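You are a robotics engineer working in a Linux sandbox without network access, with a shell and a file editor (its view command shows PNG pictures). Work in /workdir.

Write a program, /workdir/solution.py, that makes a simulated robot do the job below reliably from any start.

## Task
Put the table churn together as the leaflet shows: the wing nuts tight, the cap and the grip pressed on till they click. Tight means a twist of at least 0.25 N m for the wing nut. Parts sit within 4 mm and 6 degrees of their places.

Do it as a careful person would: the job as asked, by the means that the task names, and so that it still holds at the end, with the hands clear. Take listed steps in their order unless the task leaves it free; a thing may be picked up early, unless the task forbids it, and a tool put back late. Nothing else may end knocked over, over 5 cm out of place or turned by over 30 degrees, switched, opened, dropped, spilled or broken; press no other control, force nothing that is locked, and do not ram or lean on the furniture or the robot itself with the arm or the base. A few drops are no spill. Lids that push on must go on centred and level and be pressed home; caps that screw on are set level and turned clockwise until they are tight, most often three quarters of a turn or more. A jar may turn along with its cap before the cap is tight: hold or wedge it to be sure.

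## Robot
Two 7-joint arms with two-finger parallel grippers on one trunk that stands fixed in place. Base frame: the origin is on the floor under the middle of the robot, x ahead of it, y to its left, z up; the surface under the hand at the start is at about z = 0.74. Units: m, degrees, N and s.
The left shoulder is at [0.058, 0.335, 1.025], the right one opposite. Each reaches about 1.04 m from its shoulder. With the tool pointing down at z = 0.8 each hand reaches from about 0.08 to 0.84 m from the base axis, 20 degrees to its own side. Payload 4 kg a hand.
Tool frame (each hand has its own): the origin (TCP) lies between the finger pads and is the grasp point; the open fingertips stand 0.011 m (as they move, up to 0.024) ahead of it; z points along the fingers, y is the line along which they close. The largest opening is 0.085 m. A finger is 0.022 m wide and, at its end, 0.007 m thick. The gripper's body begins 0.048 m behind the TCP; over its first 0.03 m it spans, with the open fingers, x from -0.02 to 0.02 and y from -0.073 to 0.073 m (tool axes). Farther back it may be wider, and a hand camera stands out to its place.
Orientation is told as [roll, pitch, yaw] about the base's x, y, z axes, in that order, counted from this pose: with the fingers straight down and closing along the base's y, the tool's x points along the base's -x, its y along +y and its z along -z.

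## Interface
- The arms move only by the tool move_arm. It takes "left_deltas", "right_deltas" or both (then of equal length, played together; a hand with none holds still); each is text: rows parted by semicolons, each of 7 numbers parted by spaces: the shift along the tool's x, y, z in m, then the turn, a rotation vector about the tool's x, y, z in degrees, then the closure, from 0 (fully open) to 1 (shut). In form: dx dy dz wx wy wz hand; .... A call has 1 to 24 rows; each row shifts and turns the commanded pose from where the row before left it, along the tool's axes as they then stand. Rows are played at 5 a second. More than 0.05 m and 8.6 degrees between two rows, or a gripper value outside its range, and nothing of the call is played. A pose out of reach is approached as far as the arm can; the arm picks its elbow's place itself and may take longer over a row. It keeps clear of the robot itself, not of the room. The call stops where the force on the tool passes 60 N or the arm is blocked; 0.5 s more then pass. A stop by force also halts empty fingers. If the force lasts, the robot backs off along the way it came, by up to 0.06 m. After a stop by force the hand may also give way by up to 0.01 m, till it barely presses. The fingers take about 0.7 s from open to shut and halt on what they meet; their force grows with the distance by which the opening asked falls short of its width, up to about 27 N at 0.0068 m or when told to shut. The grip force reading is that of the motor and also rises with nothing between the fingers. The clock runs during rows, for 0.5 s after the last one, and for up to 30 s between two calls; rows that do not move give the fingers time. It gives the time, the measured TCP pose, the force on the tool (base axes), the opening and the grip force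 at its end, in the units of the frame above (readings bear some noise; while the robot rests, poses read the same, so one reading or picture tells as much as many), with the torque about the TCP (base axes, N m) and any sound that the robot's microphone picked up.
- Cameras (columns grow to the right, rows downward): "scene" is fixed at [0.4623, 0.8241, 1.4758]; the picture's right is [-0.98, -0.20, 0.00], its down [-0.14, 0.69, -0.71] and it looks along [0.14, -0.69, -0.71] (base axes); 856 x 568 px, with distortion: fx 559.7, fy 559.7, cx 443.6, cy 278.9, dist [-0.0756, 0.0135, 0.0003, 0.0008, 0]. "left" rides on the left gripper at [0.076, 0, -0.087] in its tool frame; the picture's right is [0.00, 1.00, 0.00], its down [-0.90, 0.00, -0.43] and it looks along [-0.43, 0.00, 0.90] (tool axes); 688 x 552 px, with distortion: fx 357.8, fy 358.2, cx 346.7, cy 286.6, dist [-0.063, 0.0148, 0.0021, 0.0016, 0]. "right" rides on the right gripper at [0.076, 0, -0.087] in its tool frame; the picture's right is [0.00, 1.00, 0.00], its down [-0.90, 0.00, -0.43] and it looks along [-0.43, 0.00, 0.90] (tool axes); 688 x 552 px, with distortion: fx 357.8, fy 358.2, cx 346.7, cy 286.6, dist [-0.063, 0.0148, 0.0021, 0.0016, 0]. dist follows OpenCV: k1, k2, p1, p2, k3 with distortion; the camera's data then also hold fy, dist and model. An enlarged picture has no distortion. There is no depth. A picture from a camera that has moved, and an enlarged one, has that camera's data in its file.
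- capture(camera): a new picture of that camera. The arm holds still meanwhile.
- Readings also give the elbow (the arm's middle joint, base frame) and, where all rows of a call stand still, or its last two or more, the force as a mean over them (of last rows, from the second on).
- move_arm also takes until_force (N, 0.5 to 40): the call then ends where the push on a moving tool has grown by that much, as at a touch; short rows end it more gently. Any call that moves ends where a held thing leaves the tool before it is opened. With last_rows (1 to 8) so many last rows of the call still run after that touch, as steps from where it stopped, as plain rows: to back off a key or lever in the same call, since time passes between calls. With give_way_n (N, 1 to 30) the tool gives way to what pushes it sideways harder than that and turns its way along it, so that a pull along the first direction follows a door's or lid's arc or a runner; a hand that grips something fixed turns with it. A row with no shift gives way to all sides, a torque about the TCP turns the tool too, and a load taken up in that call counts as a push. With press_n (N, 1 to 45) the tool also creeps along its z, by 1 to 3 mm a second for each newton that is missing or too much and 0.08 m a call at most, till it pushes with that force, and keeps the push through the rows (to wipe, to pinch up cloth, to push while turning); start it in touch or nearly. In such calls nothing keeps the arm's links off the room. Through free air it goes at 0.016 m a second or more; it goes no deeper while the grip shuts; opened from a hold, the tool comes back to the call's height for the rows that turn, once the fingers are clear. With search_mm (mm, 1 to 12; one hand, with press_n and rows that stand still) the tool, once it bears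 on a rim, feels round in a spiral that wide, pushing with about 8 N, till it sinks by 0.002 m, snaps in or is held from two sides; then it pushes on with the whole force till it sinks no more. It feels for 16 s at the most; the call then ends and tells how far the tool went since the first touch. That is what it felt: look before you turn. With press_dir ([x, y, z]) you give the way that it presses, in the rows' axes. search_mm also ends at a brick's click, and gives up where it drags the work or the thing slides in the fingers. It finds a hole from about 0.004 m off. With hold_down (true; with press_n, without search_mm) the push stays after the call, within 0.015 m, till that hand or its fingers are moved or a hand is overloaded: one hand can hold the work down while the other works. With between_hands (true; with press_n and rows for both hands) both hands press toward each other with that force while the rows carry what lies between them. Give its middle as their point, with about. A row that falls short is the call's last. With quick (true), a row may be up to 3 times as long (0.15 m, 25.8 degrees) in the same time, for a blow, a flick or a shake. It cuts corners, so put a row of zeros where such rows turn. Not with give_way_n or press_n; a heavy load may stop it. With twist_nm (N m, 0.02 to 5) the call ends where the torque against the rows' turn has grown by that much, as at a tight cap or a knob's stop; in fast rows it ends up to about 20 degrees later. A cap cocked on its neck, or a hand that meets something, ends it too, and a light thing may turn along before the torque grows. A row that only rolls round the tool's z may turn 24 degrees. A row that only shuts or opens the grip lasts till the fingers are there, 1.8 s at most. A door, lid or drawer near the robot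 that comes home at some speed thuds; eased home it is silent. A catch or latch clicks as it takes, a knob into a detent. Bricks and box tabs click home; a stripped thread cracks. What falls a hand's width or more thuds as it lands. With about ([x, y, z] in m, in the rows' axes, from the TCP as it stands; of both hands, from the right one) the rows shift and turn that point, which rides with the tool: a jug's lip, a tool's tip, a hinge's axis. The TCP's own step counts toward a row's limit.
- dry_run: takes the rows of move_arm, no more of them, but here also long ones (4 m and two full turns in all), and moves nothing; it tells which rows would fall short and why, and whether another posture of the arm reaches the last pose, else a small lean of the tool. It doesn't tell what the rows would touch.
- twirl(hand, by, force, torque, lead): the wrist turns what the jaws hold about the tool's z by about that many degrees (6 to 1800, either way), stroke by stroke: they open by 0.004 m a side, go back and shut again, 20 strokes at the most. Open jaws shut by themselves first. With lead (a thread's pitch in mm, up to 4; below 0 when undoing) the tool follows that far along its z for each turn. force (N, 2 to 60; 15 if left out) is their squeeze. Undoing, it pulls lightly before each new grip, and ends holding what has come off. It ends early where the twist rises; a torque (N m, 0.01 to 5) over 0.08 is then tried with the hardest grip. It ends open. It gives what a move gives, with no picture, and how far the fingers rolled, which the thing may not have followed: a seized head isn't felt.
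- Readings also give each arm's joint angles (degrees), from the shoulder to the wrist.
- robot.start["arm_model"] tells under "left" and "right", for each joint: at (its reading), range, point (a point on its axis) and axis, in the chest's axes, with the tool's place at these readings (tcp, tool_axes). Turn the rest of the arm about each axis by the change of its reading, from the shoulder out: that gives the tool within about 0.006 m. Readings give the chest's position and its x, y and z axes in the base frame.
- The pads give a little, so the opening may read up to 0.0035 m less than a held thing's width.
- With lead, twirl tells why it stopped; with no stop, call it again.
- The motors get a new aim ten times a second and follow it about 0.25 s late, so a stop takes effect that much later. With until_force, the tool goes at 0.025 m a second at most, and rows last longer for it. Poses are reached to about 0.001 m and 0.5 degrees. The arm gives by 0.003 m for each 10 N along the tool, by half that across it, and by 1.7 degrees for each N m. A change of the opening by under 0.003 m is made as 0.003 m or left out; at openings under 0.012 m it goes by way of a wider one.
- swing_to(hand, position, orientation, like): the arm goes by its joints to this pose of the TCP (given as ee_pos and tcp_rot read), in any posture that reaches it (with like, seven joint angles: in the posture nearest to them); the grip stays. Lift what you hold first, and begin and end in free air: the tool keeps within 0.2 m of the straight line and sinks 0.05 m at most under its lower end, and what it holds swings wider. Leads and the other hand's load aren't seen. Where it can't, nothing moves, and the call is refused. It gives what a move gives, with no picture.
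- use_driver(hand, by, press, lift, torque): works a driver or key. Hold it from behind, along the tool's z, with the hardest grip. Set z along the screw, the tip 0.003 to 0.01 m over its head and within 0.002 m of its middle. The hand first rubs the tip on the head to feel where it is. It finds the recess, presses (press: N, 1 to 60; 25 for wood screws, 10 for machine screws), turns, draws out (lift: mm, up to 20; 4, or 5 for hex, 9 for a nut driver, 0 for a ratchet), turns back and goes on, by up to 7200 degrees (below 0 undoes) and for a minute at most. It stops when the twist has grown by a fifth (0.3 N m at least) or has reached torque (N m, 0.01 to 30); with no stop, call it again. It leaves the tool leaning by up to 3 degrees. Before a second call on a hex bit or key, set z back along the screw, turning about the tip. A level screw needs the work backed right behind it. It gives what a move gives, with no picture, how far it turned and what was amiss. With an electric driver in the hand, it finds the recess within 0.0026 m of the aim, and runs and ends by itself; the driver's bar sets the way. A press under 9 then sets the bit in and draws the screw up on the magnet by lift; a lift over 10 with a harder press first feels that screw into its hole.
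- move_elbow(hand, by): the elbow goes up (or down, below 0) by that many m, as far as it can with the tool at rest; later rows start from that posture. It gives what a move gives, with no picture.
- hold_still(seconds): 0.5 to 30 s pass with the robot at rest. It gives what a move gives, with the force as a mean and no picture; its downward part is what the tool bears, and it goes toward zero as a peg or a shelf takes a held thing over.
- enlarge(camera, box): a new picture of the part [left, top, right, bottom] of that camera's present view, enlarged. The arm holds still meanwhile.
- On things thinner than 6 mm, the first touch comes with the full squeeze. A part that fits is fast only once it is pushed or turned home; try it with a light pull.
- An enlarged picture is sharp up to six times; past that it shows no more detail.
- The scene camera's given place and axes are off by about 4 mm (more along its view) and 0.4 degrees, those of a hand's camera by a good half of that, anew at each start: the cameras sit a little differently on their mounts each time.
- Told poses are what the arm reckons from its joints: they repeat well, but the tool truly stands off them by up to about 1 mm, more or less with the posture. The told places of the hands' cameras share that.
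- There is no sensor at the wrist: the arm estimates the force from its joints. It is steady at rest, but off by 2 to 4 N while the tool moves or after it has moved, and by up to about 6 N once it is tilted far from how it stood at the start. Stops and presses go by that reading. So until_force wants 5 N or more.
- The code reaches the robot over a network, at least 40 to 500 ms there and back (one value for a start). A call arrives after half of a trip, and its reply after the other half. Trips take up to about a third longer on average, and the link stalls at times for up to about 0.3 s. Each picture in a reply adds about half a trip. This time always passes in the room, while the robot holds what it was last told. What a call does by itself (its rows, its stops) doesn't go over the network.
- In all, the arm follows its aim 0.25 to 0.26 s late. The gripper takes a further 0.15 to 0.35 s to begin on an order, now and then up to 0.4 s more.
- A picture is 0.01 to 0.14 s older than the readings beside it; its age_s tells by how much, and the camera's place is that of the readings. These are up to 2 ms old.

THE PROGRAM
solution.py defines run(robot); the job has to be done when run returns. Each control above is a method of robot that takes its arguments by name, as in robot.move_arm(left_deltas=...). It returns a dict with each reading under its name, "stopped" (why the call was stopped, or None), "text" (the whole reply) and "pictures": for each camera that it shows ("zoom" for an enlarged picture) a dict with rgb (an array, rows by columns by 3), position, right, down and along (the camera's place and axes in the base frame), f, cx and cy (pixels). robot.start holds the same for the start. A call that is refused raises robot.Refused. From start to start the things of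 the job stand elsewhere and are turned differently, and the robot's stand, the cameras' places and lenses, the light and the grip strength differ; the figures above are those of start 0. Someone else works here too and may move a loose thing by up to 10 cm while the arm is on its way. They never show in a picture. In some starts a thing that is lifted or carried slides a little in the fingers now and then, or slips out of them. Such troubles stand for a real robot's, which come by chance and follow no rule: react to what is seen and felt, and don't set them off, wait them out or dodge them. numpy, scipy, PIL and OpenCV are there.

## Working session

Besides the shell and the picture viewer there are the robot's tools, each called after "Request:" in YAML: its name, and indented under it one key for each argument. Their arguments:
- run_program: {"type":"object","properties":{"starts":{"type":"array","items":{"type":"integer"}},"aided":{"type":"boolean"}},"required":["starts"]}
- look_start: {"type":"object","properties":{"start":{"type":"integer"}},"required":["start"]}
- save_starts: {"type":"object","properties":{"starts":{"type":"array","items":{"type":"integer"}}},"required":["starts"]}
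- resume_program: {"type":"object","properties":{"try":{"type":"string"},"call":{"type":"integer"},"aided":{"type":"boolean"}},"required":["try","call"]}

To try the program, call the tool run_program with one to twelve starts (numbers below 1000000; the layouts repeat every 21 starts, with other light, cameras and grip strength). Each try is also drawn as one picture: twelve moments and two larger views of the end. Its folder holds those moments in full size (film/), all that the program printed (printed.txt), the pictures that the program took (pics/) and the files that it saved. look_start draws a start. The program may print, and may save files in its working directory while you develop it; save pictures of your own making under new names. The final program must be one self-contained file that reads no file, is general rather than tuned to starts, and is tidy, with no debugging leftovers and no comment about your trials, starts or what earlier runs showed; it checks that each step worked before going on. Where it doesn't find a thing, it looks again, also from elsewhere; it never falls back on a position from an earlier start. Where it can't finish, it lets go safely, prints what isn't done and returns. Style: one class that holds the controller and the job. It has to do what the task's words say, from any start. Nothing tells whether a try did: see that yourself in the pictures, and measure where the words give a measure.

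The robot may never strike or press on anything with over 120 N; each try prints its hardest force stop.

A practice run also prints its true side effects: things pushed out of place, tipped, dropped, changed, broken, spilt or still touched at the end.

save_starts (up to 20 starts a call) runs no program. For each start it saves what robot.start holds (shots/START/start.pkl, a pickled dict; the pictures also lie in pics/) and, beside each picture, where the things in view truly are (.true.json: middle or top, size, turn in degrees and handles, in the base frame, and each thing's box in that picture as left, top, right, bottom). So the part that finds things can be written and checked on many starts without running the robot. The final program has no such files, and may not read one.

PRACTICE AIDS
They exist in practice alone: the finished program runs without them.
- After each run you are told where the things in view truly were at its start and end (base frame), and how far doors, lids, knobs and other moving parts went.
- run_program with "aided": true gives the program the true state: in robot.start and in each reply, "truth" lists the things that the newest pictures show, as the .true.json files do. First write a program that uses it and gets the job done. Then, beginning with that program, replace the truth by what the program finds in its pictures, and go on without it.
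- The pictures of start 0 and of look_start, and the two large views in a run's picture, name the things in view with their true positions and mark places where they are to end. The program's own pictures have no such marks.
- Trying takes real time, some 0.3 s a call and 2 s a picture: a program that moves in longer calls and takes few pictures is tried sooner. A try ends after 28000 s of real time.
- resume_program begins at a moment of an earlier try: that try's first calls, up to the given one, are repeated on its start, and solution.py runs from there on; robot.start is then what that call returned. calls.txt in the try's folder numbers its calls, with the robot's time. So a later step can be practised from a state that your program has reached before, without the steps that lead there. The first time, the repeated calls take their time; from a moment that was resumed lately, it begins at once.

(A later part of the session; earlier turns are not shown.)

```bash
cd /workdir && show(){ echo "# $1 $2"; awk -v k=$2 '/===/{p=($4==k)} p&&/LIFT/{q=1} p&&q' runs/$1/printed.txt | tr -s ' ' | grep -v -E "options|search|STOP" | sed -e 's/ tcp .* F / F /; s/ J \[.*//' | cut -c1-125 | sed -n "$3"; }; show 029_start106 dasher 5,30p; show 029_start108 bridge 5,30p; show 030_start112 lid 5,26p
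```

```text
# 029_start106 dasher
 187.8 fit#28 v28 dasher 0.65 [544.6 73.1 924.6] y5.4 l0.2 moved [ 0.5 -0.7 -1.3] [-0.2 0.2 0.1]
 187.8 fit#29 v28 dasher 0.65 [544.6 73.1 924.6] y5.4 l0.2 moved [ 0.5 -0.7 -1.3] [-0.2 0.2 0.1]
 187.8 fit#30 v28 dasher 0.65 [544.6 73.1 924.6] y5.4 l0.2 moved [ 0.5 -0.7 -1.3] [-0.2 0.2 0.1]
 187.8 fit#31 v29 tub 0.84 [514.6 44.2 739.8] y5.6 l0.0 moved [ 0.4 -0.1 -0.3] [ 0. -0. -0.]
 190.5 fit#32 v30 dasher 0.69 [514.8 46.1 922.3] y5.4 l0.5 moved [0. 0.1 0.2] [-0.1 0. -0. ]
 199.5 lower from [ -0. 0. 114.5] to [-0.3 -0.8 12. ] F [-0.1 0.5 1.6] Mz -0.08 o 11.7
 202.7 lower from [ 0.2 -0.4 13.9] to [ 0.5 0. 11.7] F [-1.2 1.2 0.8] Mz 0.01 o 11.7
 205.9 lower from [-0.1 0.2 14.4] to [-0.5 -0.7 11.4] F [0.5 0. 0.3] Mz -0.06 o 11.7
 209.3 lower from [-0.1 0.9 14.4] to [ 0.6 0.3 11.6] F [-0.8 0.6 -0.2] Mz 0.01 o 11.7
 212.5 lower from [-0.7 0.2 13.1] to [ 0.5 -0.1 11.5] F [ 0. -1. 0.7] Mz -0.01 o 11.7
 214.9 fit#33 v31 dasher 0.64 [543.3 74.5 915.3] y5.6 l0.5 moved [ 2.1 -0. 6.5] [ 0.2 0.1 -0.1]
 214.9 fit#34 v31 dasher 0.69 [544.4 74.4 911.7] y5.7 l0.9 moved [ 0.2 0. 10.1] [ 0.2 0.5 -0.2]
 214.9 fit#35 v32 tub 0.83 [514.4 44.3 739.9] y5.6 l0.0 moved [-0.2 0.1 0.1] [ 0. -0. -0.]
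 217.8 fit#36 v33 dasher 0.71 [515.4 43.7 922.9] y5.8 l0.0 moved [-0.2 -0.1 -0.3] [-0.1 -0. -0.1]
 225.9 lower from [ -0.1 0.4 114.4] to [-0.2 -0. 5.4] F [-1.8 -1. 0.1] Mz 0.06 o 11.7
 231.6 fit#37 v34 tub 0.84 [514.2 44.4 739.9] y5.6 l0.0 moved [-0.2 0.1 0. ] [ 0. -0. -0.]
 231.6 fit#38 v35 dasher 0.73 [515.3 44.9 757. ] y5.3 l0.1 moved [-0. 0.4 -0.8] [ 0.1 -0. -0.2]
# 029_start108 bridge
 296.8 fit#47 v44 bridge 0.92 [553.5 9.6 954.5] y11.5 l0.5 moved [ 2. -0.2 0.2] [-0. 0.1 0.2]
 296.8 fit#48 v45 tub 0.74 [553.8 8.1 740.1] y71.9 l0.0 moved [ 0.1 -1.4 -0.2] [-0. -0. 0.3]
 300.0 fit#49 v46 bridge 0.45 [555.5 12.9 936.2] y70.8 l5.0 moved [ 4.8 -0.2 -0.5] [0. 4.9 1. ]
 300.0 fit#50 v46 bridge 0.53 [554. 6.5 927.9] y69.5 l2.3 moved [-1.2 0.3 7.7] [-0.1 2.3 2.2]
 300.0 fit#51 v46 bridge 0.16 [552.4 2.2 922.2] y71.6 l0.7 moved [-5.5 0.3 13.4] [-0. 0.6 0.1]
 304.6 lower from [-0.1 0.1 51.7] to [-0. 0.5 31.3] F [-0.6 0.2 -1.5] Mz -0.16 o 40.0
 307.8 lower from [ 0.1 -0.4 33.1] to [-0.3 0.1 31.2] F [-1.6 0.2 -1.5] Mz -0.16 o 40.0
 311.0 lower from [-0.3 0.1 33.7] to [ 0.6 -0. 31.4] F [-0.7 -0.5 -1.6] Mz -0.14 o 40.0
 314.3 lower from [-0.2 -0.4 32.6] to [-0.1 -0.1 31.1] F [-0.3 0.3 -1.3] Mz -0.22 o 40.0
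 318.5 lower from [-0.4 0.1 33.6] to [-0. -0.4 3. ] F [-3.5 -2.6 2.4] Mz -0.19 o 40.0
 319.5 lower from [-0. -1.7 3. ] to [-0.1 -1.8 3. ] F [-3.5 -5.3 8. ] Mz -0.34 o 40.0
 325.2 fit#52 v47 tub 0.88 [553.9 7.9 739.9] y71.8 l0.0 moved [-0.2 -0.2 -0.1] [-0. -0. -0.1]
 325.2 fit#53 v48 bridge 0.98 [555.1 8.1 881.5] y71.8 l0.2 moved [ 1.1 0.2 -0.4] [-0.1 -0.2 0. ]
# 030_start112 lid
 235.8 fit#37 v36 lid 0.85 [584.6 74.2 930.8] y17.9 l0.3 moved [-0.2 1.1 0.4] [-0.2 0.3 -1.5]
 235.8 fit#38 v37 tub 0.84 [579. 31.3 739.9] y106.3 l0.0 moved [0.1 0. 0. ] [ 0. -0. 0.]
 238.4 fit#39 v38 lid 0.83 [580.2 31.5 933.3] y16.4 l0.3 moved [-0.1 -0.3 -0.2] [0. 0. 0.1]
 244.8 lower from [ 0.4 -0.1 82.8] to [ 0.3 -0.3 12.4] F [-0.8 0.1 -0.3] Mz 0.20 o 28.9
 248.2 lower from [-0.3 0.4 13.8] to [ 0.4 -0.2 12.3] F [1.6 1.5 1.2] Mz 0.16 o 28.9
 251.5 lower from [ 0.2 0. 14.5] to [ 0.1 0. 12.1] F [ 0.8 -0.1 0.7] Mz 0.07 o 28.9
 254.9 lower from [-0.6 0. 14.2] to [ 0. -0.4 12.1] F [-0.2 -0.1 -0.3] Mz 0.09 o 28.9
 258.3 lower from [-0.6 0.4 13.8] to [-0.2 0.1 11.9] F [0.2 1.2 1.3] Mz 0.08 o 28.9
 260.3 fit#40 v39 lid 0.86 [582.9 73.6 927.4] y16.5 l0.5 moved [0.6 0.1 5.8] [-0.3 0.1 0.2]
 260.3 fit#41 v40 tub 0.82 [578.9 31.1 740. ] y106.4 l0.0 moved [-0.2 0.2 0. ] [0. 0. 0.]
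 262.8 fit#42 v41 lid 0.86 [580.3 31.3 933.2] y15.1 l0.3 moved [-0.2 -0.5 -0.2] [0. 0.1 1.3]
 269.7 lower from [ 0.4 0.1 82.6] to [ 0.4 -1.2 6.2] F [0.4 0.3 1.7] Mz 0.18 o 28.9
 274.6 fit#43 v42 tub 0.84 [579. 31. 739.8] y106.3 l0.0 moved [-0.1 -0.1 -0.2] [ 0. 0. -0.]
 274.6 fit#44 v43 lid 0.91 [579.9 30.3 850.8] y16.8 l0.2 moved [-0.2 -0.6 0. ] [ 0.2 -0. 0.5]
```

```bash
cd /workdir && ls && wc -l src/* solution.py && cat dev/build.py
```

```text
dev
pics
runs
shots
solution.py
src
start0
view
   163 src/a_geometry.py
   250 src/b_parts.py
   302 src/c_vision.py
   960 src/d_job.py
  1779 solution.py
  3454 total
import sys,glob
s=''.join(open(f).read() for f in sorted(glob.glob('/workdir/src/*.py')))
open('/workdir/dev/sol.py','w').write(s)
for a in sys.argv[1:]: s+=open('/workdir/dev/%s.py'%('hooks' if a=='dev' else a)).read()
open('/workdir/solution.py','w').write(s); compile(s,'solution.py','exec')
```

```bash
cd /workdir && cat src/a_geometry.py src/b_parts.py
```

```text
"""Puts the table churn together in the order of its leaflet.

Each part is found by fitting a model of its edges to the hand cameras' pictures. It is measured
again in the fingers, lowered onto its measured place till it is felt, and checked by sight.
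"""
from functools import lru_cache
from itertools import product
from operator import itemgetter
from types import SimpleNamespace as Record

import cv2
import numpy as np
from scipy.spatial import ConvexHull, cKDTree
from scipy.spatial.transform import Rotation


# ---------------------------------------------------------------- poses

def frame(place=(0, 0, 0), yaw=0.0, pitch=0.0, roll=0.0):
    """A 4 x 4 pose from a place and angles in degrees."""
    pose = np.eye(4)
    pose[:3, :3] = Rotation.from_euler("xyz", [roll, pitch, yaw], degrees=True).as_matrix()
    pose[:3, 3] = place
    return pose


def nudge(step):
    """The pose that shifts by step[:3] (m) and turns by the rotation vector step[3:] (rad)."""
    pose = np.eye(4)
    pose[:3, :3] = Rotation.from_rotvec(step[3:]).as_matrix()
    pose[:3, 3] = step[:3]
    return pose


def carry(pose, points):
    return np.asarray(points) @ pose[:3, :3].T + pose[:3, 3]


def heading(pose):
    """The yaw of a part or a tool, taken from its y axis."""
    return np.degrees(np.arctan2(-pose[0, 1], pose[1, 1]))


def lean(pose):
    """Degrees by which a part's axis is off the vertical."""
    return np.degrees(np.arccos(np.clip(pose[2, 2], -1, 1)))


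def raised(pose, height):
    return frame((0, 0, height)) @ pose


def spin(place, degrees):
    """The turn about the vertical through a place."""
    return frame(place, degrees) @ inv(frame(place))


def apart(pose, other):
    return np.linalg.norm(pose[:2, 3] - other[:2, 3])


def alike(pose, other, distance, degrees):
    change = inv(pose) @ other
    return np.linalg.norm(change[:3, 3]) < distance and np.trace(change[:3, :3]) > 1 + 2 * np.cos(np.radians(degrees))


def wrap(angle, period=360):
    return (angle + period / 2) % period - period / 2


def grid(step, *halves):
    axes = [np.arange(-round(half / step), round(half / step) + 1) * step for half in halves]
    return np.stack(np.meshgrid(*axes, indexing="ij"), axis=-1).reshape(-1, len(halves))


inv, first = np.linalg.inv, itemgetter(0)
DOWN = np.diag([-1.0, 1.0, -1.0, 1.0])


# ---------------------------------------------------------------- shapes

COLOURS = ("red", "blue", "yellow", "brass", "brown", "black", "steel", "mirror", "wood", "tray")


def circle(radius, z, x=0.0, sides=32, start=0.0):
    angles = np.radians(start) + np.arange(sides) * 2 * np.pi / sides
    return np.c_[x + radius * np.cos(angles), radius * np.sin(angles), np.full(sides, z)]


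def edge_rows(a, b, face1, face2):
    """Points along an edge, each with its stretch of the edge and the normals of both faces."""
    count = int(np.ceil(np.linalg.norm(b - a) / 0.003))
    return [np.r_[a + (b - a) * (k + 0.5) / count, (b - a) / count, face1, face2] for k in range(count)]


def solid(colour, corners, bore=0.0):
    """A convex piece (corners in mm). One can look into it within bore mm of its axis."""
    corners = np.asarray(corners, float) / 1000
    hull = ConvexHull(corners)
    normals, rows = hull.equations[:, :3], []
    for face, (ends, neighbours) in enumerate(zip(hull.simplices, hull.neighbors)):
        for k, other in enumerate(neighbours):
            if other > face and normals[face] @ normals[other] < 0.99999:
                rows += edge_rows(*corners[np.delete(ends, k)], normals[face], normals[other])
    planes = np.unique(hull.equations.round(7), axis=0)
    return Record(colour=colour, rows=np.array(rows), corners=corners, planes=planes, bore=bore / 1000)


def lathe(colour, *profile, x=0.0, bore=0.0):
    """A turned piece from (radius, height) pairs in mm."""
    return solid(colour, np.vstack([circle(radius, z, x) for radius, z in profile]), bore)


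def block(colour, xs, ys, zs):
    return solid(colour, [(x, y, z) for x in xs for y in ys for z in zs])


def hole(colour, outline, up=1):
    """The rim of a hole (outline in mm) in a face that looks up or, with up = -1, down."""
    outline, rows = outline / 1000, []
    for a, b in zip(outline, np.roll(outline, -1, axis=0)):
        inward = outline.mean(axis=0) - (a + b) / 2
        rows += edge_rows(a, b, [0, 0, up], inward / np.linalg.norm(inward))
    return Record(colour=colour, rows=np.array(rows), planes=None, bore=0.0)


def shape(*pieces):
    """The edge model of a thing that is made of these pieces."""
    rows = np.vstack([piece.rows for piece in pieces])
    points = rows[:, :3]
    return Record(rows=rows, points=points, middle=points.mean(axis=0), size=np.linalg.norm(np.ptp(points, axis=0)),
                  colours=np.concatenate([[COLOURS.index(piece.colour)] * len(piece.rows) for piece in pieces]),
                  solids=[piece for piece in pieces if piece.planes is not None])


def hidden(points, eye, bodies):
    """Which points the (shape, pose) bodies hide from the eye."""
    covered = np.zeros(len(points), bool)
    for model, pose in bodies:
        back = inv(pose)
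        start = carry(back, eye)
        rays = (carry(back, points) - start).T
        for piece in model.solids:
            gap = piece.planes[:, :3] @ start + piece.planes[:, 3] + 0.00015
            rate = piece.planes[:, :3] @ rays + 1e-15
            reach = -gap[:, None] / rate
            enter = reach.max(axis=0, where=rate < 0, initial=0)
            leave = reach.min(axis=0, where=rate > 0, initial=1)
            looks_in = (np.hypot(*(start[:2, None] + rays[:2] * enter)) < piece.bore) & (leave >= 1)
            covered |= (enter < leave) & ~looks_in
    return covered


def lowest(model, pose):
    return carry(pose, model.points)[:, 2].min()


def plate(colour, corners, zs):
    return solid(colour, [(x, y, z) for x, y, *_ in corners for z in zs])


def square(half, z):
    return circle(half * 2 ** 0.5, z, sides=4, start=45)


def fingertip(opening):
    """How far the fingertips stand ahead of the TCP."""
    return 0.024 - 0.013 * ((opening - 0.01) / 0.075) ** 2


@lru_cache(maxsize=None)
def gripper(millimetres):
    """The fingers, their links and the palm in the tool frame, a little oversize."""
    tip, half = fingertip(millimetres / 1000) * 1000, millimetres / 2
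    pieces = [block("black", (-33, 33), (-30, 30), (-85, -63))]
    for side in (1, -1):
        pad = [(x, half + y, tip - z) for x in (-11.8, 11.8)
               for y, z in ((-0.8, -0.5), (8, -0.5), (14, 16), (14, 40), (-0.8, 40))]
        link = [(x, half + y, tip - z) for x in (-15, 15) for y, z in ((4, 34), (14, 33), (33, 54))]
        link += [(x, y, z) for x in (-21, 21) for y, z in ((half + 1, tip - 46), (4, -72), (half + 34, -80))]
        pieces += [solid("black", np.array(corners) * [1, side, 1]) for corners in (pad, link)]
    return shape(*pieces)


WRIST_AND_CAMERA = shape(lathe("black", (55, -365), (45, -75)), block("black", (40, 102), (-28, 28), (-125, -62)))


def clearance(points, tool, *openings):
    """How near (m) the hand comes to the points with its fingers at any of these openings; below 0 they are in it."""
    points = carry(inv(tool), points)
    points = points[np.hypot(*points[:, :2].T) < 0.12]
    near = points[(np.abs(points[:, 0]) < 0.045) & (points[:, 2] > -0.095)]
    tests = [(piece, points[points[:, 2] < -0.05]) for piece in WRIST_AND_CAMERA.solids]
    tests += [(piece, near) for opening in openings for piece in gripper(round(opening * 1000)).solids]
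    gaps = (some @ piece.planes[:, :3].T + piece.planes[:, 3] for piece, some in tests)
    return min(gap.max(axis=1).min(initial=1.0) for gap in gaps)


# ---------------------------------------------------------------- the churn

def vanes(xs, zs):
    return [block("steel", xs, (-1.9, 1.9), zs), block("steel", (-1.9, 1.9), xs, zs)]


def stud(x, foot):
    return lathe("steel", (4, foot), (4, 167.6), (3, 170), x=x)


def bridge(foot):
    corners = [(a * x, b * y) for x, y in ((106, 9), (100, 14), (7, 19.8)) for a in (1, -1) for b in (1, -1)]
    holes = [hole("red", circle(radius, foot + 14, x)) for radius, x in ((6.9, 0), (4.75, 93), (4.75, -93))]
    return plate("red", corners, (foot, foot + 14)), *holes


def tray_outline(inset, z):
    corner = circle(9 - inset, z, sides=12, start=15)
    return corner + np.sign(corner) * [111, 131, 0]


TUB = (lathe("yellow", (72, 0), (81, 115), bore=72), hole("yellow", circle(71.9, 115)),
       lathe("steel", (53, 29.3), (53, 29.6), bore=46.5), hole("steel", circle(46.5, 29.6)),
       *[block("red", (side * 79.2, side * 102.4), (-10.4, 10.4), (74, 142.5)) for side in (1, -1)],
       stud(93, 142.5), stud(-93, 142.5))
SHAFT_END = (solid("mirror", np.vstack([square(4.3, 134), square(4.3, 148.5), square(3, 151)])),
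             lathe("mirror", (3, 151), (3, 161.5), (1.5, 164)))
SHAPES = {
    "tub": shape(*TUB),
    "bridged tub": shape(*TUB, *bridge(142)),
    "can": shape(lathe("steel", (43, 0), (44.9, 2), (44.9, 104.4), bore=42.2), hole("steel", circle(42.2, 104.4))),
    "dasher": shape(lathe("steel", (6, 0), (6, 134)), *SHAFT_END, *vanes((-30.8, 30.8), (0, 12.7)),
                    *vanes((-30.8, 30.8), (36.6, 43.8)), *vanes((-30.8, 30.8), (68.6, 79.8)),
                    *vanes((30.8, 39.8), (0, 79.8)), *vanes((-39.8, -30.8), (0, 79.8))),
    "lid": shape(lathe("blue", (40, 0), (41, 8)), lathe("blue", (46.9, 8), (46.9, 11)),
                 lathe("blue", (14.9, 11), (14.9, 27)), hole("blue", circle(6.9, 27))),
    "bridge": shape(*bridge(0)),
    "nut": shape(lathe("brass", (9, 0), (9, 10.5)), hole("brass", circle(4.4, 10.5)), hole("brass", circle(4.4, 0), -1),
                 *[solid("brass", [(side * x, y, z) for y in (2, -2) for x, z in
                                   ((7, 2.2), (16.5, 6), (18.9, 19.3), (12.9, 19.3), (7, 10.5))]) for side in (1, -1)]),
    "crank": shape(plate("black", np.vstack([circle(14, 0, sides=12), circle(11, 0, 55, sides=12)]), (0, 15)),
                   hole("black", square(4.65, 15)), hole("black", square(4.65, 0), -1),
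                   lathe("steel", (4, 15), (4, 42.8), (2.5, 45), x=55)),
    "cap": shape(lathe("blue", (11, 0), (11, 12.3), (10.2, 14.7), (5.6, 16.8)), hole("blue", circle(4.5, 0), -1)),
    "grip": shape(lathe("brown", (12.5, 0), (12.5, 33.3), (11.8, 39.5), (9.8, 43), (7.5, 45.8)),
                  hole("brown", circle(5.6, 0), -1)),
    "tray": shape(solid("tray", np.vstack([tray_outline(2, 0), tray_outline(0, 12)]))),
    "tray rim": shape(hole("tray", tray_outline(0, 14)), hole("tray", tray_outline(4, 14))),
    "stud": shape(stud(0, 156)),
    "shaft end": shape(*SHAFT_END),
}


def hold(width, bite, opening, pinches):
    """A way to take a part: its width there, how far the fingertips reach past the pinch, and how wide they come down.

    pinches are frames in the part whose y axis is the line along which the fingers close."""
    return Record(width=width, bite=bite, opening=opening, pinches=pinches)


def across(z, turns=range(0, 360, 15), x=0.0, offsets=(0,)):
    return [frame((x, 0, z), turn) @ frame((0, offset, 0)) for turn in turns for offset in offsets]


def endways(z, *xs):
    return [frame((x, 0, z), roll=roll) for x in xs for roll in (90, -90)]


def part(model, hand, period, step, seat=0.0, entry=0.02, proud=0.003, rights=0, falls=(), holds=()):
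    """period: the turn after which it looks the same (0 if round); step: the grid it is sought on.
    seat: its foot above the table when fitted; entry: from how far above that it is lowered gently;
    proud: how far above its seat it may come to rest when it is set on.
    rights: the lean from which it falls back upright; falls: the ways it may lie other than upright.
    holds: the ways to take it; it is fitted with the first."""
    return Record(model=SHAPES[model], hand=hand, period=period, step=step, seat=seat, entry=entry, proud=proud,
                  rights=rights, falls=falls, holds=holds)


CAN_WALL, TUB_WALL = 0.0434, 0.0765
CRANK_THROW = 0.055
ON_SIDE, ON_EDGE, ON_HEAD = frame(pitch=90), frame(roll=90), frame(pitch=180)
NUT = part("nut", "right", 180, 0.002, 0.156, 0.02, 0.0095, 35,
           [ON_EDGE @ frame(yaw=15), ON_EDGE @ frame(yaw=-15), frame(roll=128)],
           [hold(0.018, 0.003, 0.036, across(0.006, (0, 180))),
            hold(0.037, 0.0105, 0.052, across(0.017, (90, 270))),
            hold(0.0175, 0.004, 0.034, endways(0.009, 0))])
PARTS = {
    "tub": part("tub", "left", 180, 0.006),
    "left tray": part("tray", "left", 180, 0.01),
    "right tray": part("tray", "right", 180, 0.01),
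    "can": part("can", "left", 0, 0.004, 0.014, 0.028, 0.003, 25, [ON_SIDE, ON_HEAD],
                [hold(0.0045, 0.014, 0.03, across(0.091, offsets=(CAN_WALL, -CAN_WALL)))]),
    "dasher": part("dasher", "left", 90, 0.004, 0.018, 0.108, 0.003, 14, [ON_SIDE @ frame(yaw=45)],
                   [hold(0.012, 0.012, 0.04, across(0.12))]),
    "lid": part("lid", "left", 0, 0.005, 0.111, 0.077, 0.003, 65, [ON_HEAD],
                [hold(0.0298, 0.006, 0.055, across(0.02)), hold(0.081, 0.004, 0.085, across(0.003))]),
    "bridge": part("bridge", "right", 180, 0.005, 0.142, 0.046, 0.003, 60, [ON_EDGE],
                   [hold(0.0396, 0.004, 0.062, across(0.007, (0, 180))),
                    hold(0.014, 0.002, 0.034, endways(0.007, 0.022, -0.022)),
                    hold(0.036, 0.004, 0.056, across(0.007, (0, 180), 0.045) + across(0.007, (0, 180), -0.045))]),
    "first nut": NUT,
    "second nut": NUT,
    "crank": part("crank", "right", 360, 0.003, 0.156, 0.032, 0.003, 42, [ON_EDGE, frame(roll=-90), frame(pitch=-157)],
                  [hold(0.028, 0.004, 0.046, across(0.007, (0, 180))),
                   hold(0.008, 0.006, 0.028, across(0.032, x=CRANK_THROW)),
                   hold(0.026, 0.004, 0.044, across(0.007, (0, 180), 0.028)),
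                   hold(0.015, 0.002, 0.034, endways(0.0075, 0.025))]),
    "cap": part("cap", "right", 0, 0.003, 0.171, 0.018, 0.006, 35, [ON_SIDE, ON_HEAD],
                [hold(0.022, 0.005, 0.04, across(0.009)), hold(0.016, 0.003, 0.032, endways(0.008, 0))]),
    "grip": part("grip", "right", 0, 0.003, 0.171, 0.036, 0.006, 12, [ON_SIDE],
                 [hold(0.025, 0.008, 0.043, across(0.028)), hold(0.046, 0.003, 0.062, endways(0.023, 0))]),
}
ASTRIDE_CAN = hold(0.084, -0.013, 0.085, across(0.052))
LEAFLET = ("can", "dasher", "lid", "bridge", "first nut", "second nut", "crank", "cap", "grip")
STUD_AT = {"first nut": 0.093, "second nut": -0.093}
PUSH_FITS = ("cap", "grip")
CRANK_PLAY = 6        # degrees that the crank turns before the dasher follows
THREAD_PITCH = 0.0012
TIGHT = 0.25          # N m
TABLE, TRAY_FLOOR = 0.74, 0.744
UPPER_ARM, FOREARM = 0.421, 0.3145
ARM = 0.722           # from the shoulder to the wrist, at ease
HAND = 0.3095         # from the wrist to the TCP
GIVE = 0.0007         # m that the arm gives for each newton of push
SHOULDERS = {"left": np.array([0.058, 0.335, 1.025]), "right": np.array([0.058, -0.335, 1.025])}
POSTURE = [-25, 25, -15, 85, 10, 75, 140]
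SIDES = {"left": 1, "right": -1}
OTHER = {"left": "right", "right": "left"}


@lru_cache(maxsize=None)
def rests(name, propped=0):
    """For each way that a part may lie, its poses at all turns, with its middle above the origin.

    propped tells by how many degrees something under it may tilt it."""
    spec, groups = PARTS[name], []
    turn_step = min(15, np.degrees(5 * spec.step / spec.model.size))
    for way in (frame(), *spec.falls):
        period = spec.period if abs(way[2, 2]) > 0.99 else 360
        tilts = grid(max(turn_step, propped / 2), propped, propped)
        lies = [frame(pitch=pitch, roll=roll) @ way for pitch, roll in tilts]
        lies = [frame((*-carry(lie, spec.model.middle)[:2], -lowest(spec.model, lie))) @ lie for lie in lies]
        groups.append([frame(yaw=turn) @ lie for turn in np.arange(0, max(period, 1), turn_step) for lie in lies])
    return groups


# ---------------------------------------------------------------- grasps

PITCHES = range(-45, 81, 5)    # at which the hand works near the table; below 0 its camera hangs low
TILTS = [(pitch, roll, frame(pitch=pitch, roll=roll) @ DOWN) for pitch in PITCHES for roll in (0, -40, 40)]
ROOMY = [(0, 0, 1)]            # grasps set aside and up (m), with that share of the usual play in the opening
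NARROW = [(0, 0, 0.5)]
SQUEEZED = [(aside, up, 0.5) for aside in (0, -0.005, 0.005) for up in (0, 0.004, 0.008)]
HOPELESS = 6                   # the cost at which a grasp is not worth a try


def crowding(room, wanted):
    """The cost of having less room (m) than is wanted, which grows fast once there is none."""
    return 0.6 * max(0.0, 1 - room / wanted) + 600 * max(0.0, -room)


def least_cost(options):
    return min((option.cost for option in options), default=HOPELESS)


def hold_height(name):
    """The TCP's height over the foot of an upright part that is held for fitting."""
    usual = PARTS[name].holds[0]
    return usual.pinches[0][2, 3] - usual.bite + fingertip(usual.width)


def level_pinches(pose, hold):
    """The pinches that are nearest to level: (place, yaw, pitch, skew, the part's pose once the fingers level it)."""
    pinches = [pose @ pinch for pinch in hold.pinches]
    limit = min(0.45, min(abs(pinch[2, 1]) for pinch in pinches) + 0.1)
    for pinch in pinches:
        if abs(pinch[2, 1]) < limit:
            yaw, skew, pitch = Rotation.from_matrix(pinch[:3, :3]).as_euler("ZXY", degrees=True)
            yield pinch[:3, 3], yaw, pitch, skew, frame(pinch[:3, 3], yaw, pitch) @ inv(pinch) @ pose


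def grasps(name, pose, holds, slants, variants):
    """The ways to close the fingers on a part at this pose, slanted to its pinches by each of these angles."""
    model = PARTS[name].model
    floor, points = lowest(model, pose) - 0.0015, carry(pose, model.points)
    for hold in holds:
        fingers, tip = gripper(round(hold.width * 1000)), fingertip(hold.width)
        for pinch, slant, (aside, up, play) in product(level_pinches(pose, hold), slants, variants):
            place, yaw, pitch, skew, levelled = pinch
            if not PITCHES[0] <= wrap(pitch + slant) <= PITCHES[-1]:
                continue
            tool = frame(place, yaw, pitch + slant) @ DOWN @ frame((aside, 0, hold.bite - tip))
            tool = raised(tool, up + max(0.0, floor - lowest(fingers, tool)))
            off, _, ahead = carry(inv(tool), place)
            shallow, opening = hold.bite - tip + ahead, hold.width + play * (hold.opening - hold.width)
            on_pads = abs(off) < 0.0095 and shallow < max(0.0041, hold.bite - 0.001)
            if on_pads and clearance(points, tool, opening) > -0.0028:
                yield Record(name=name, hold=hold, opening=opening, skew=skew, tool=tool, in_hand=inv(tool) @ levelled,
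                             cost=80 * shallow + 30 * abs(off) + abs(skew) / 40 + (1 - play) / 2)


def landing(grasp):
    """(cost, tool pose) for setting a held part down with its middle over the origin.

    It is to stand or fall upright if the hand can tilt that far, else to lie on its side."""
    spec, ups = PARTS[grasp.name], np.array([tool[2, :3] for _, _, tool in TILTS])
    foot, fingers, wrist = ((points @ ups.T).min(axis=0) for points in (
        carry(grasp.in_hand, spec.model.points), gripper(round(grasp.opening * 1000)).points, WRIST_AND_CAMERA.points))
    low, tilt = np.minimum(foot, fingers), np.degrees(np.arccos(np.clip(ups @ grasp.in_hand[:3, 2], -1, 1)))
    costs = (np.where(tilt < spec.rights, 0.6 * tilt / spec.rights, 2 + np.abs(tilt - 90) / 45) + 60 * (foot - low)
             + 150 * np.maximum(0, low + 0.016 - wrist)
             + [abs(pitch) / 300 + abs(roll) / 60 for pitch, roll, _ in TILTS])
    best = costs.argmin()
    tool = TILTS[best][2]
    return costs[best], frame((*-carry(tool @ grasp.in_hand, spec.model.middle)[:2], -low[best])) @ tool
```

```bash
cd /workdir && cat src/c_vision.py
```

```text
# ---------------------------------------------------------------- pictures

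HINTED, FOUND, CLEAR = 0.28, 0.45, 0.68    # shares of a model's edges that a picture bears out
LEVEL, ANY_WAY = (9, 9, 2, 0.01, 0.01, 9), (7, 7, 5, 4, 4, 9)


def edge_field(image):
    """Per pixel the squared colour gradient as a complex number (twice its angle), and its energy."""
    soft = cv2.GaussianBlur(image, (0, 0), 0.9)
    slope = (cv2.Sobel(soft, cv2.CV_32F, 1, 0) + 1j * cv2.Sobel(soft, cv2.CV_32F, 0, 1)) / 8
    return (slope ** 2).sum(axis=2), (np.abs(slope) ** 2).sum(axis=2)


def colour_maps(image):
    """How well each pixel fits each of COLOURS, from 0 to 1."""
    hue, saturation, value = cv2.split(cv2.cvtColor(cv2.GaussianBlur(image, (0, 0), 0.7) / 255, cv2.COLOR_RGB2HSV))

    def ramp(values, none, full):
        return np.clip((values - none) / (full - none), 0, 1)

    def tint(middle, width, pale, full):
        off = np.abs((hue - middle + 180) % 360 - 180)
        return ramp(off, width + 8, width) * ramp(saturation, pale, full)

    wood = np.maximum(tint(42, 13, 0.27, 0.45), tint(48, 13, 0.04, 0.22) * ramp(value, 0.85, 0.95))
    lit = ramp(value, 0.08, 0.17)
    maps = {"red": tint(2, 11, 0.3, 0.6), "blue": tint(215, 18, 0.33, 0.55), "yellow": tint(47, 11, 0.3, 0.6),
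            "brass": tint(40, 8, 0.3, 0.7), "brown": tint(17, 9, 0.15, 0.55), "black": ramp(value, 0.3, 0.18),
            "steel": ramp(saturation, 0.6, 0.25) * lit, "mirror": ramp(saturation, 0.8, 0.5) * lit,
            "wood": wood, "tray": 1 - wood}
    return np.stack([maps[colour] for colour in COLOURS])


def make_view(picture, tool, opening):
    """A picture without distortion, with the camera's pose and the gripper that stands in it."""
    rgb = np.ascontiguousarray(picture["rgb"])
    lens = np.array([[picture["f"], 0, picture["cx"]], [0, picture.get("fy", picture["f"]), picture["cy"]], [0, 0, 1]])
    if np.any(picture.get("dist", 0)):
        rgb = cv2.undistort(rgb, lens, np.array(picture["dist"], float))
    camera = np.eye(4)
    camera[:3] = np.c_[picture["right"], picture["down"], picture["along"], picture["position"]]
    image = rgb.astype(np.float32)
    field = edge_field(image)[0]
    return Record(image=image, lens=lens, tool=tool, mount=inv(tool) @ camera, camera=camera,
                  edges=np.dstack([field.real, field.imag]), bodies=[(gripper(round(opening * 1000)), tool)], levels={})


def mount_frame(view):
    """The tool's axes at the camera's place: the frame in which the camera's mount is corrected."""
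    return view.tool @ frame(view.mount[:3, 3])


def correct(view, mount_error):
    pivot = mount_frame(view)
    view.camera = pivot @ nudge(mount_error) @ inv(pivot) @ view.tool @ view.mount
    return view


def project(view, points):
    """Pixels as complex numbers, column + i row."""
    local = (points - view.camera[:3, 3]) @ view.camera[:3, :3] @ view.lens.T
    return (local[..., 0] + 1j * local[..., 1]) / np.maximum(local[..., 2], 1e-3)


def inside(view, pixels, margin=2):
    height, width = view.image.shape[:2]
    return ((pixels.real > margin) & (pixels.real < width - 1 - margin)
            & (pixels.imag > margin) & (pixels.imag < height - 1 - margin))


def outline(view, model, pose, others=()):
    """The model's edges as they would show: points, pixels, outward normals, weights and colours."""
    points = carry(pose, model.points)
    along, face1, face2 = (model.rows[:, k:k + 3] @ pose[:3, :3].T for k in (3, 6, 9))
    sight = view.camera[:3, 3] - points
    front1, front2 = (face1 * sight).sum(axis=1) > 0, (face2 * sight).sum(axis=1) > 0
    sharp = (face1 * face2).sum(axis=1) < 0.9
    keep = np.flatnonzero((front1 != front2) | (sharp & front1))
    keep = keep[~hidden(points[keep], view.camera[:3, 3], [(model, pose), *others])]
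    points, pixels = points[keep], project(view, points[keep])
    stretch = project(view, points + along[keep]) - pixels
    normals = 1j * stretch / (np.abs(stretch) + 1e-9)
    outward = project(view, points + 1e-4 * (face1 + face2)[keep]) - pixels
    normals *= np.where((outward * normals.conj()).real < 0, -1, 1)
    return Record(points=points, pixels=pixels, normals=normals, colours=model.colours[keep],
                  weights=np.minimum(np.abs(stretch), 8) * np.where((front1 != front2)[keep], 1, 0.5))


def pick(record, keep):
    return Record(**{name: values[keep] for name, values in vars(record).items()})


def edge_offsets(view, seen, reach):
    """How far along each normal the picture's edge lies (pixels), and how clear it is (0 to 1)."""
    steps = np.arange(-reach - 0.5, reach + 0.75, 0.5)
    spots = seen.pixels[:, None] + seen.normals[:, None] * steps
    field = cv2.remap(view.edges, np.float32(spots.real), np.float32(spots.imag), cv2.INTER_LINEAR) @ [1, 1j]
    strength = np.sqrt(np.maximum((field * seen.normals[:, None].conj() ** 2).real, 0))
    middle = strength[:, 1:-1]
    peaks = (middle >= strength[:, :-2]) & (middle >= strength[:, 2:])
    merit = peaks * np.log1p(middle / 2) * np.exp(-(steps[1:-1] / reach) ** 2)
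    best, index = merit.argmax(axis=1) + 1, np.arange(len(merit))
    before, top, after = (strength[index, np.clip(best + k, 0, len(steps) - 1)] for k in (-2, 0, 2))
    fraction = np.clip((before - after) / np.minimum(2 * (before + after - 2 * top), -1e-6), -0.5, 0.5)
    return steps[best] + fraction, peaks.any(axis=1) * top ** 2 / (top ** 2 + 2.5 ** 2)


def slopes(view, seen, pivot):
    """Pixels that each edge point moves along its normal per unit shift and turn of the pivot frame."""
    axes, arms = pivot[:3, :3], seen.points - pivot[:3, 3]
    per_shift = np.stack([((project(view, seen.points + 1e-5 * axis) - seen.pixels) * seen.normals.conj()).real / 1e-5
                          for axis in np.eye(3)], axis=1)
    return np.c_[per_shift @ axes, np.cross(arms, per_shift) @ axes]


def level(view, shrink):
    """The view shrunk by a whole factor, with its colours and a broad edge field for searching."""
    if shrink not in view.levels:
        image = cv2.resize(view.image, None, fx=1 / shrink, fy=1 / shrink, interpolation=cv2.INTER_AREA)
        lens = np.array([[1, 0, 0.5 - shrink / 2], [0, 1, 0.5 - shrink / 2], [0, 0, shrink]]) @ view.lens / shrink
        field, energy = edge_field(image)
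        real, imag, energy = (cv2.GaussianBlur(plane, (0, 0), 1.1) for plane in (field.real, field.imag, energy))
        small = Record(image=image, lens=lens, camera=view.camera, edges=(real + 1j * imag) / (energy + 6))
        free = np.zeros(image.shape[:2], np.uint8)
        free[1:-1, 1:-1] = 1
        for model, pose in view.bodies:
            for piece in model.solids:
                pixels = project(small, carry(pose, piece.corners))
                cv2.fillConvexPoly(free, cv2.convexHull(np.c_[pixels.real, pixels.imag].round().astype(np.int32)), 0)
        small.colours = colour_maps(image) * free
        view.levels[shrink] = small
    view.levels[shrink].camera = view.camera
    return view.levels[shrink]


def lookup(view, pixels):
    height, width = view.image.shape[:2]
    return (np.clip(pixels.imag + 0.5, 0, height - 1).astype(int), np.clip(pixels.real + 0.5, 0, width - 1).astype(int))


def pixels_per_metre(view, point):
    return view.lens[0, 0] / max((point - view.camera[:3, 3]) @ view.camera[:3, 2], 0.03)


def visible(view, model, pose, others):
    seen = outline(view, model, pose, [*view.bodies, *others])
    return pick(seen, inside(view, seen.pixels, 4))


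def match(view, model, pose, shifts, step, others):
    """For each shift of the pose, how well the model's edges lie on picture edges of the right colour."""
    seen = outline(view, model, pose) if others is None else visible(view, model, pose, others)
    if len(seen.points) < 12:
        return np.zeros(len(shifts))
    small = level(view, max(1, round(step * pixels_per_metre(view, carry(pose, model.middle)) / 2.5)))
    total = np.cumsum(seen.weights)
    seen = pick(seen, np.searchsorted(total, (np.arange(90) + 0.5) / 90 * total[-1]))
    pixels = project(small, seen.points + shifts[:, None])
    colour = small.colours[(seen.colours, *lookup(small, pixels - 1.5 * seen.normals))]
    edge = (small.edges[lookup(small, pixels)] * seen.normals.conj() ** 2).real
    return (colour * np.maximum(edge, 0)).mean(axis=1)


def best_match(views, model, poses, shifts, step, others=None):
    """(score, pose) of the shifted pose that matches the views best.

    With others (bodies that may hide it), only what is in sight at the unshifted pose counts."""
    scores = np.mean([[match(view, model, pose, shifts, step, others) for pose in poses] for view in views], axis=0)
    turn, shift = np.unravel_index(scores.argmax(), scores.shape)
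    return scores.max(), frame(shifts[shift]) @ poses[turn]


def residuals(view, model, pose, reach, others=()):
    """The visible edge points, how far off (pixels) the picture's edges lie, and the weight of each."""
    seen = visible(view, model, pose, others)
    if not len(seen.points):
        return seen, np.zeros(0), np.zeros(0)
    reach = max(2, round(reach * pixels_per_metre(view, seen.points.mean(axis=0))))
    offsets, clear = edge_offsets(view, seen, reach)
    return seen, offsets, seen.weights / 8 * clear / (1 + (offsets / (0.35 * reach)) ** 2) ** 2


def refine(views, model, pose, pivot, leeway, others=()):
    """The pose at which the model's edges lie on those of the pictures.

    leeway tells how far it may plausibly move along (mm) and about (degrees) the pivot's axes."""
    stiffness, moved, start = 1 / np.r_[np.divide(leeway[:3], 1000), np.radians(leeway[3:])] ** 2, np.zeros(6), pose
    for reach in (0.003, 0.002, 0.0015, 0.001, 0.0007, 0.0005):
        normal, pull = np.diag(stiffness), -stiffness * moved
        for view in views:
            seen, offsets, weights = residuals(view, model, pose, reach, others)
            rates = slopes(view, seen, pivot)
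            normal, pull = normal + rates.T @ (rates * weights[:, None]), pull + rates.T @ (weights * offsets)
        moved += np.linalg.solve(normal, pull)
        pose = pivot @ nudge(moved) @ inv(pivot) @ start
    return pose


def support(view, model, pose, others=()):
    """The share of the model's visible edges that the picture shows in place and in colour."""
    seen = visible(view, model, pose, others)
    if len(seen.points) < 12:
        return 0.0
    near = max(1.0, 0.0004 * pixels_per_metre(view, seen.points.mean(axis=0)))
    offsets, clear = edge_offsets(view, seen, round(near) + 1)
    full = level(view, 1)
    colour = full.colours[(seen.colours, *lookup(full, seen.pixels - (near + 0.7) * seen.normals))]
    return float(np.average(clear * (np.abs(offsets) < near) * np.sqrt(colour), weights=seen.weights))


def in_sight(view, model, pose, others=()):
    """1 if enough of the model is in the picture and not covered, else less."""
    whole = len(outline(view, model, pose).points)
    return min(1.0, len(visible(view, model, pose, others).points) / max(1, 0.7 * whole))


def settle(views, model, pose, pivot, span, leeway, others=()):
    """(support, pose) of the best fit near a pose; span is the range tried along (mm) and about (degrees)
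    the pivot's axes before the pose is refined."""
    step = max(0.0015, max(span[:3]) / 5000)
    turn_step = np.degrees(5 * step / model.size)
    poses = [pivot @ nudge(np.r_[0, 0, 0, turn]) @ inv(pivot) @ pose for turn in np.radians(grid(turn_step, *span[3:]))]
    shifts = grid(step, *np.divide(span[:3], 1000)) @ pivot[:3, :3].T
    fits = []
    for start in (pose, best_match(views, model, poses, shifts, step, others)[1]):
        fitted = refine(views, model, start, start @ inv(pose) @ pivot, leeway, others)
        fits.append((np.mean([support(view, model, fitted, others) for view in views]), fitted))
    return fits[1] if fits[1][0] > fits[0][0] + 0.02 else fits[0]


def settle_on_table(views, spec, pose, others=()):
    """settle for a part that is known to within its search grid; one that has toppled can also roll."""
    turn = np.degrees(3 * spec.step / spec.model.size) if spec.period or abs(pose[2, 2]) < 0.99 else 0
    span, leeway = (spec.step * 1000, spec.step * 1000, 0, 0, 0, turn), LEVEL if lean(pose) < 0.5 else ANY_WAY
    return settle(views, spec.model, pose, frame(carry(pose, spec.model.middle)), span, leeway, others)


def search(view, spec, lies, places):
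    """(support, pose) of the likeliest of the places for a part, the best first.

    lies are the poses that it may have, with its middle above the origin."""
    model, small, found = spec.model, level(view, 2), []
    pixels = project(small, places + [0, 0, carry(lies[0], model.middle)[2]])
    spread = max(3, round(0.6 * model.size * pixels_per_metre(small, places.mean(axis=0))))
    presence = cv2.blur(small.colours[model.colours[0]] ** 8, (spread, spread))
    places = places[inside(small, pixels) & (presence[lookup(small, pixels)] > 0.05)]
    cells = np.round(places[:, :2] / 0.1)
    for cell in np.unique(cells, axis=0):
        here = places[(cells == cell).all(axis=1)]
        centre = here.mean(axis=0)
        found.append(best_match([view], model, [frame(centre) @ lie for lie in lies], here - centre, spec.step))
    fits = [settle_on_table([view], spec, pose) for _, pose in sorted(found, key=first, reverse=True)[:4]]
    return sorted(((share * in_sight(view, model, pose), pose) for share, pose in fits), key=first, reverse=True)


def borne_out(views, model, pose, others):
    """The mean support of a pose in several views, of which each may see it a hair elsewhere."""
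    return np.mean([max(support(view, model, frame(shift) @ pose, others) for shift in grid(0.0006, 0.0006, 0.0006, 0))
                    * in_sight(view, model, pose, others) for view in views])


def make_out(views, name, place, others):
    """(support, pose) of a part near a place, whichever way it lies, also where it is propped up on something.

    Of poses that fit alike, that counts which accounts for more edges."""
    spec, model, fits = PARTS[name], PARTS[name].model, []
    radius, reach = max(0.012, 0.2 * model.size), 3750 * spec.step
    shifts, span = grid(spec.step, radius, radius, 0), (reach, reach, 6, 7, 7, 5)
    for propped in (0, 13, 26):
        guesses = [best_match(views, model, sector, shifts, spec.step) for lies in rests(name, propped)
                   for sector in np.array_split(frame(place) @ np.array(lies), min(4, len(lies)))]
        for _, pose in sorted(guesses, key=first, reverse=True)[:6]:
            share, pose = settle(views, model, pose, frame(carry(pose, model.middle)), span, ANY_WAY, others)
            if lean(pose) < 12:
                flat = settle_on_table(views, spec, frame((*pose[:2, 3], place[2]), heading(pose)), others)
                pose = flat[1] if flat[0] > share - 0.08 else pose
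            share = borne_out(views, model, pose, others)
            length = sum(visible(view, model, pose, others).weights.sum() for view in views)
            fits.append(((share - 0.4) * length, share, pose))
        if max(fits, key=first)[1] > CLEAR:
            break
    return max(fits, key=first)[1:]


def calibrate(views, model, poses):
    """The error of the camera's mount and the model's pose, from views of it with the tool at several turns."""
    turns = np.vstack([np.c_[np.eye(2), -view.tool[:2, :2]] for view in views])
    plain = np.linalg.lstsq(turns, np.concatenate([pose[:2, 3] for pose in poses]), rcond=None)[0]
    error = np.r_[plain[2:], np.mean([pose[2, 3] for pose in poses]) - TABLE, 0, 0, 0]
    pose = frame((*plain[:2], TABLE), heading(poses[0]))
    stiffness = 1 / np.r_[[0.002] * 3, [0.003] * 3, 1, 1, 1] ** 2
    for reach in (0.003, 0.002, 0.002, 0.0015, 0.001, 0.0007, 0.0005):
        normal, pull = np.diag(stiffness), -stiffness * np.r_[error, 0, 0, 0]
        for view in views:
            seen, offsets, weights = residuals(correct(view, error), model, pose, reach)
            rates = np.c_[-slopes(view, seen, mount_frame(view)), slopes(view, seen, pose)[:, [0, 1, 5]]]
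            normal, pull = normal + rates.T @ (rates * weights[:, None]), pull + rates.T @ (weights * offsets)
        change = np.linalg.solve(normal, pull)
        error, pose = error + change[:6], pose @ nudge(np.r_[change[6:8], 0, 0, 0, change[8]])
    return error, pose
```

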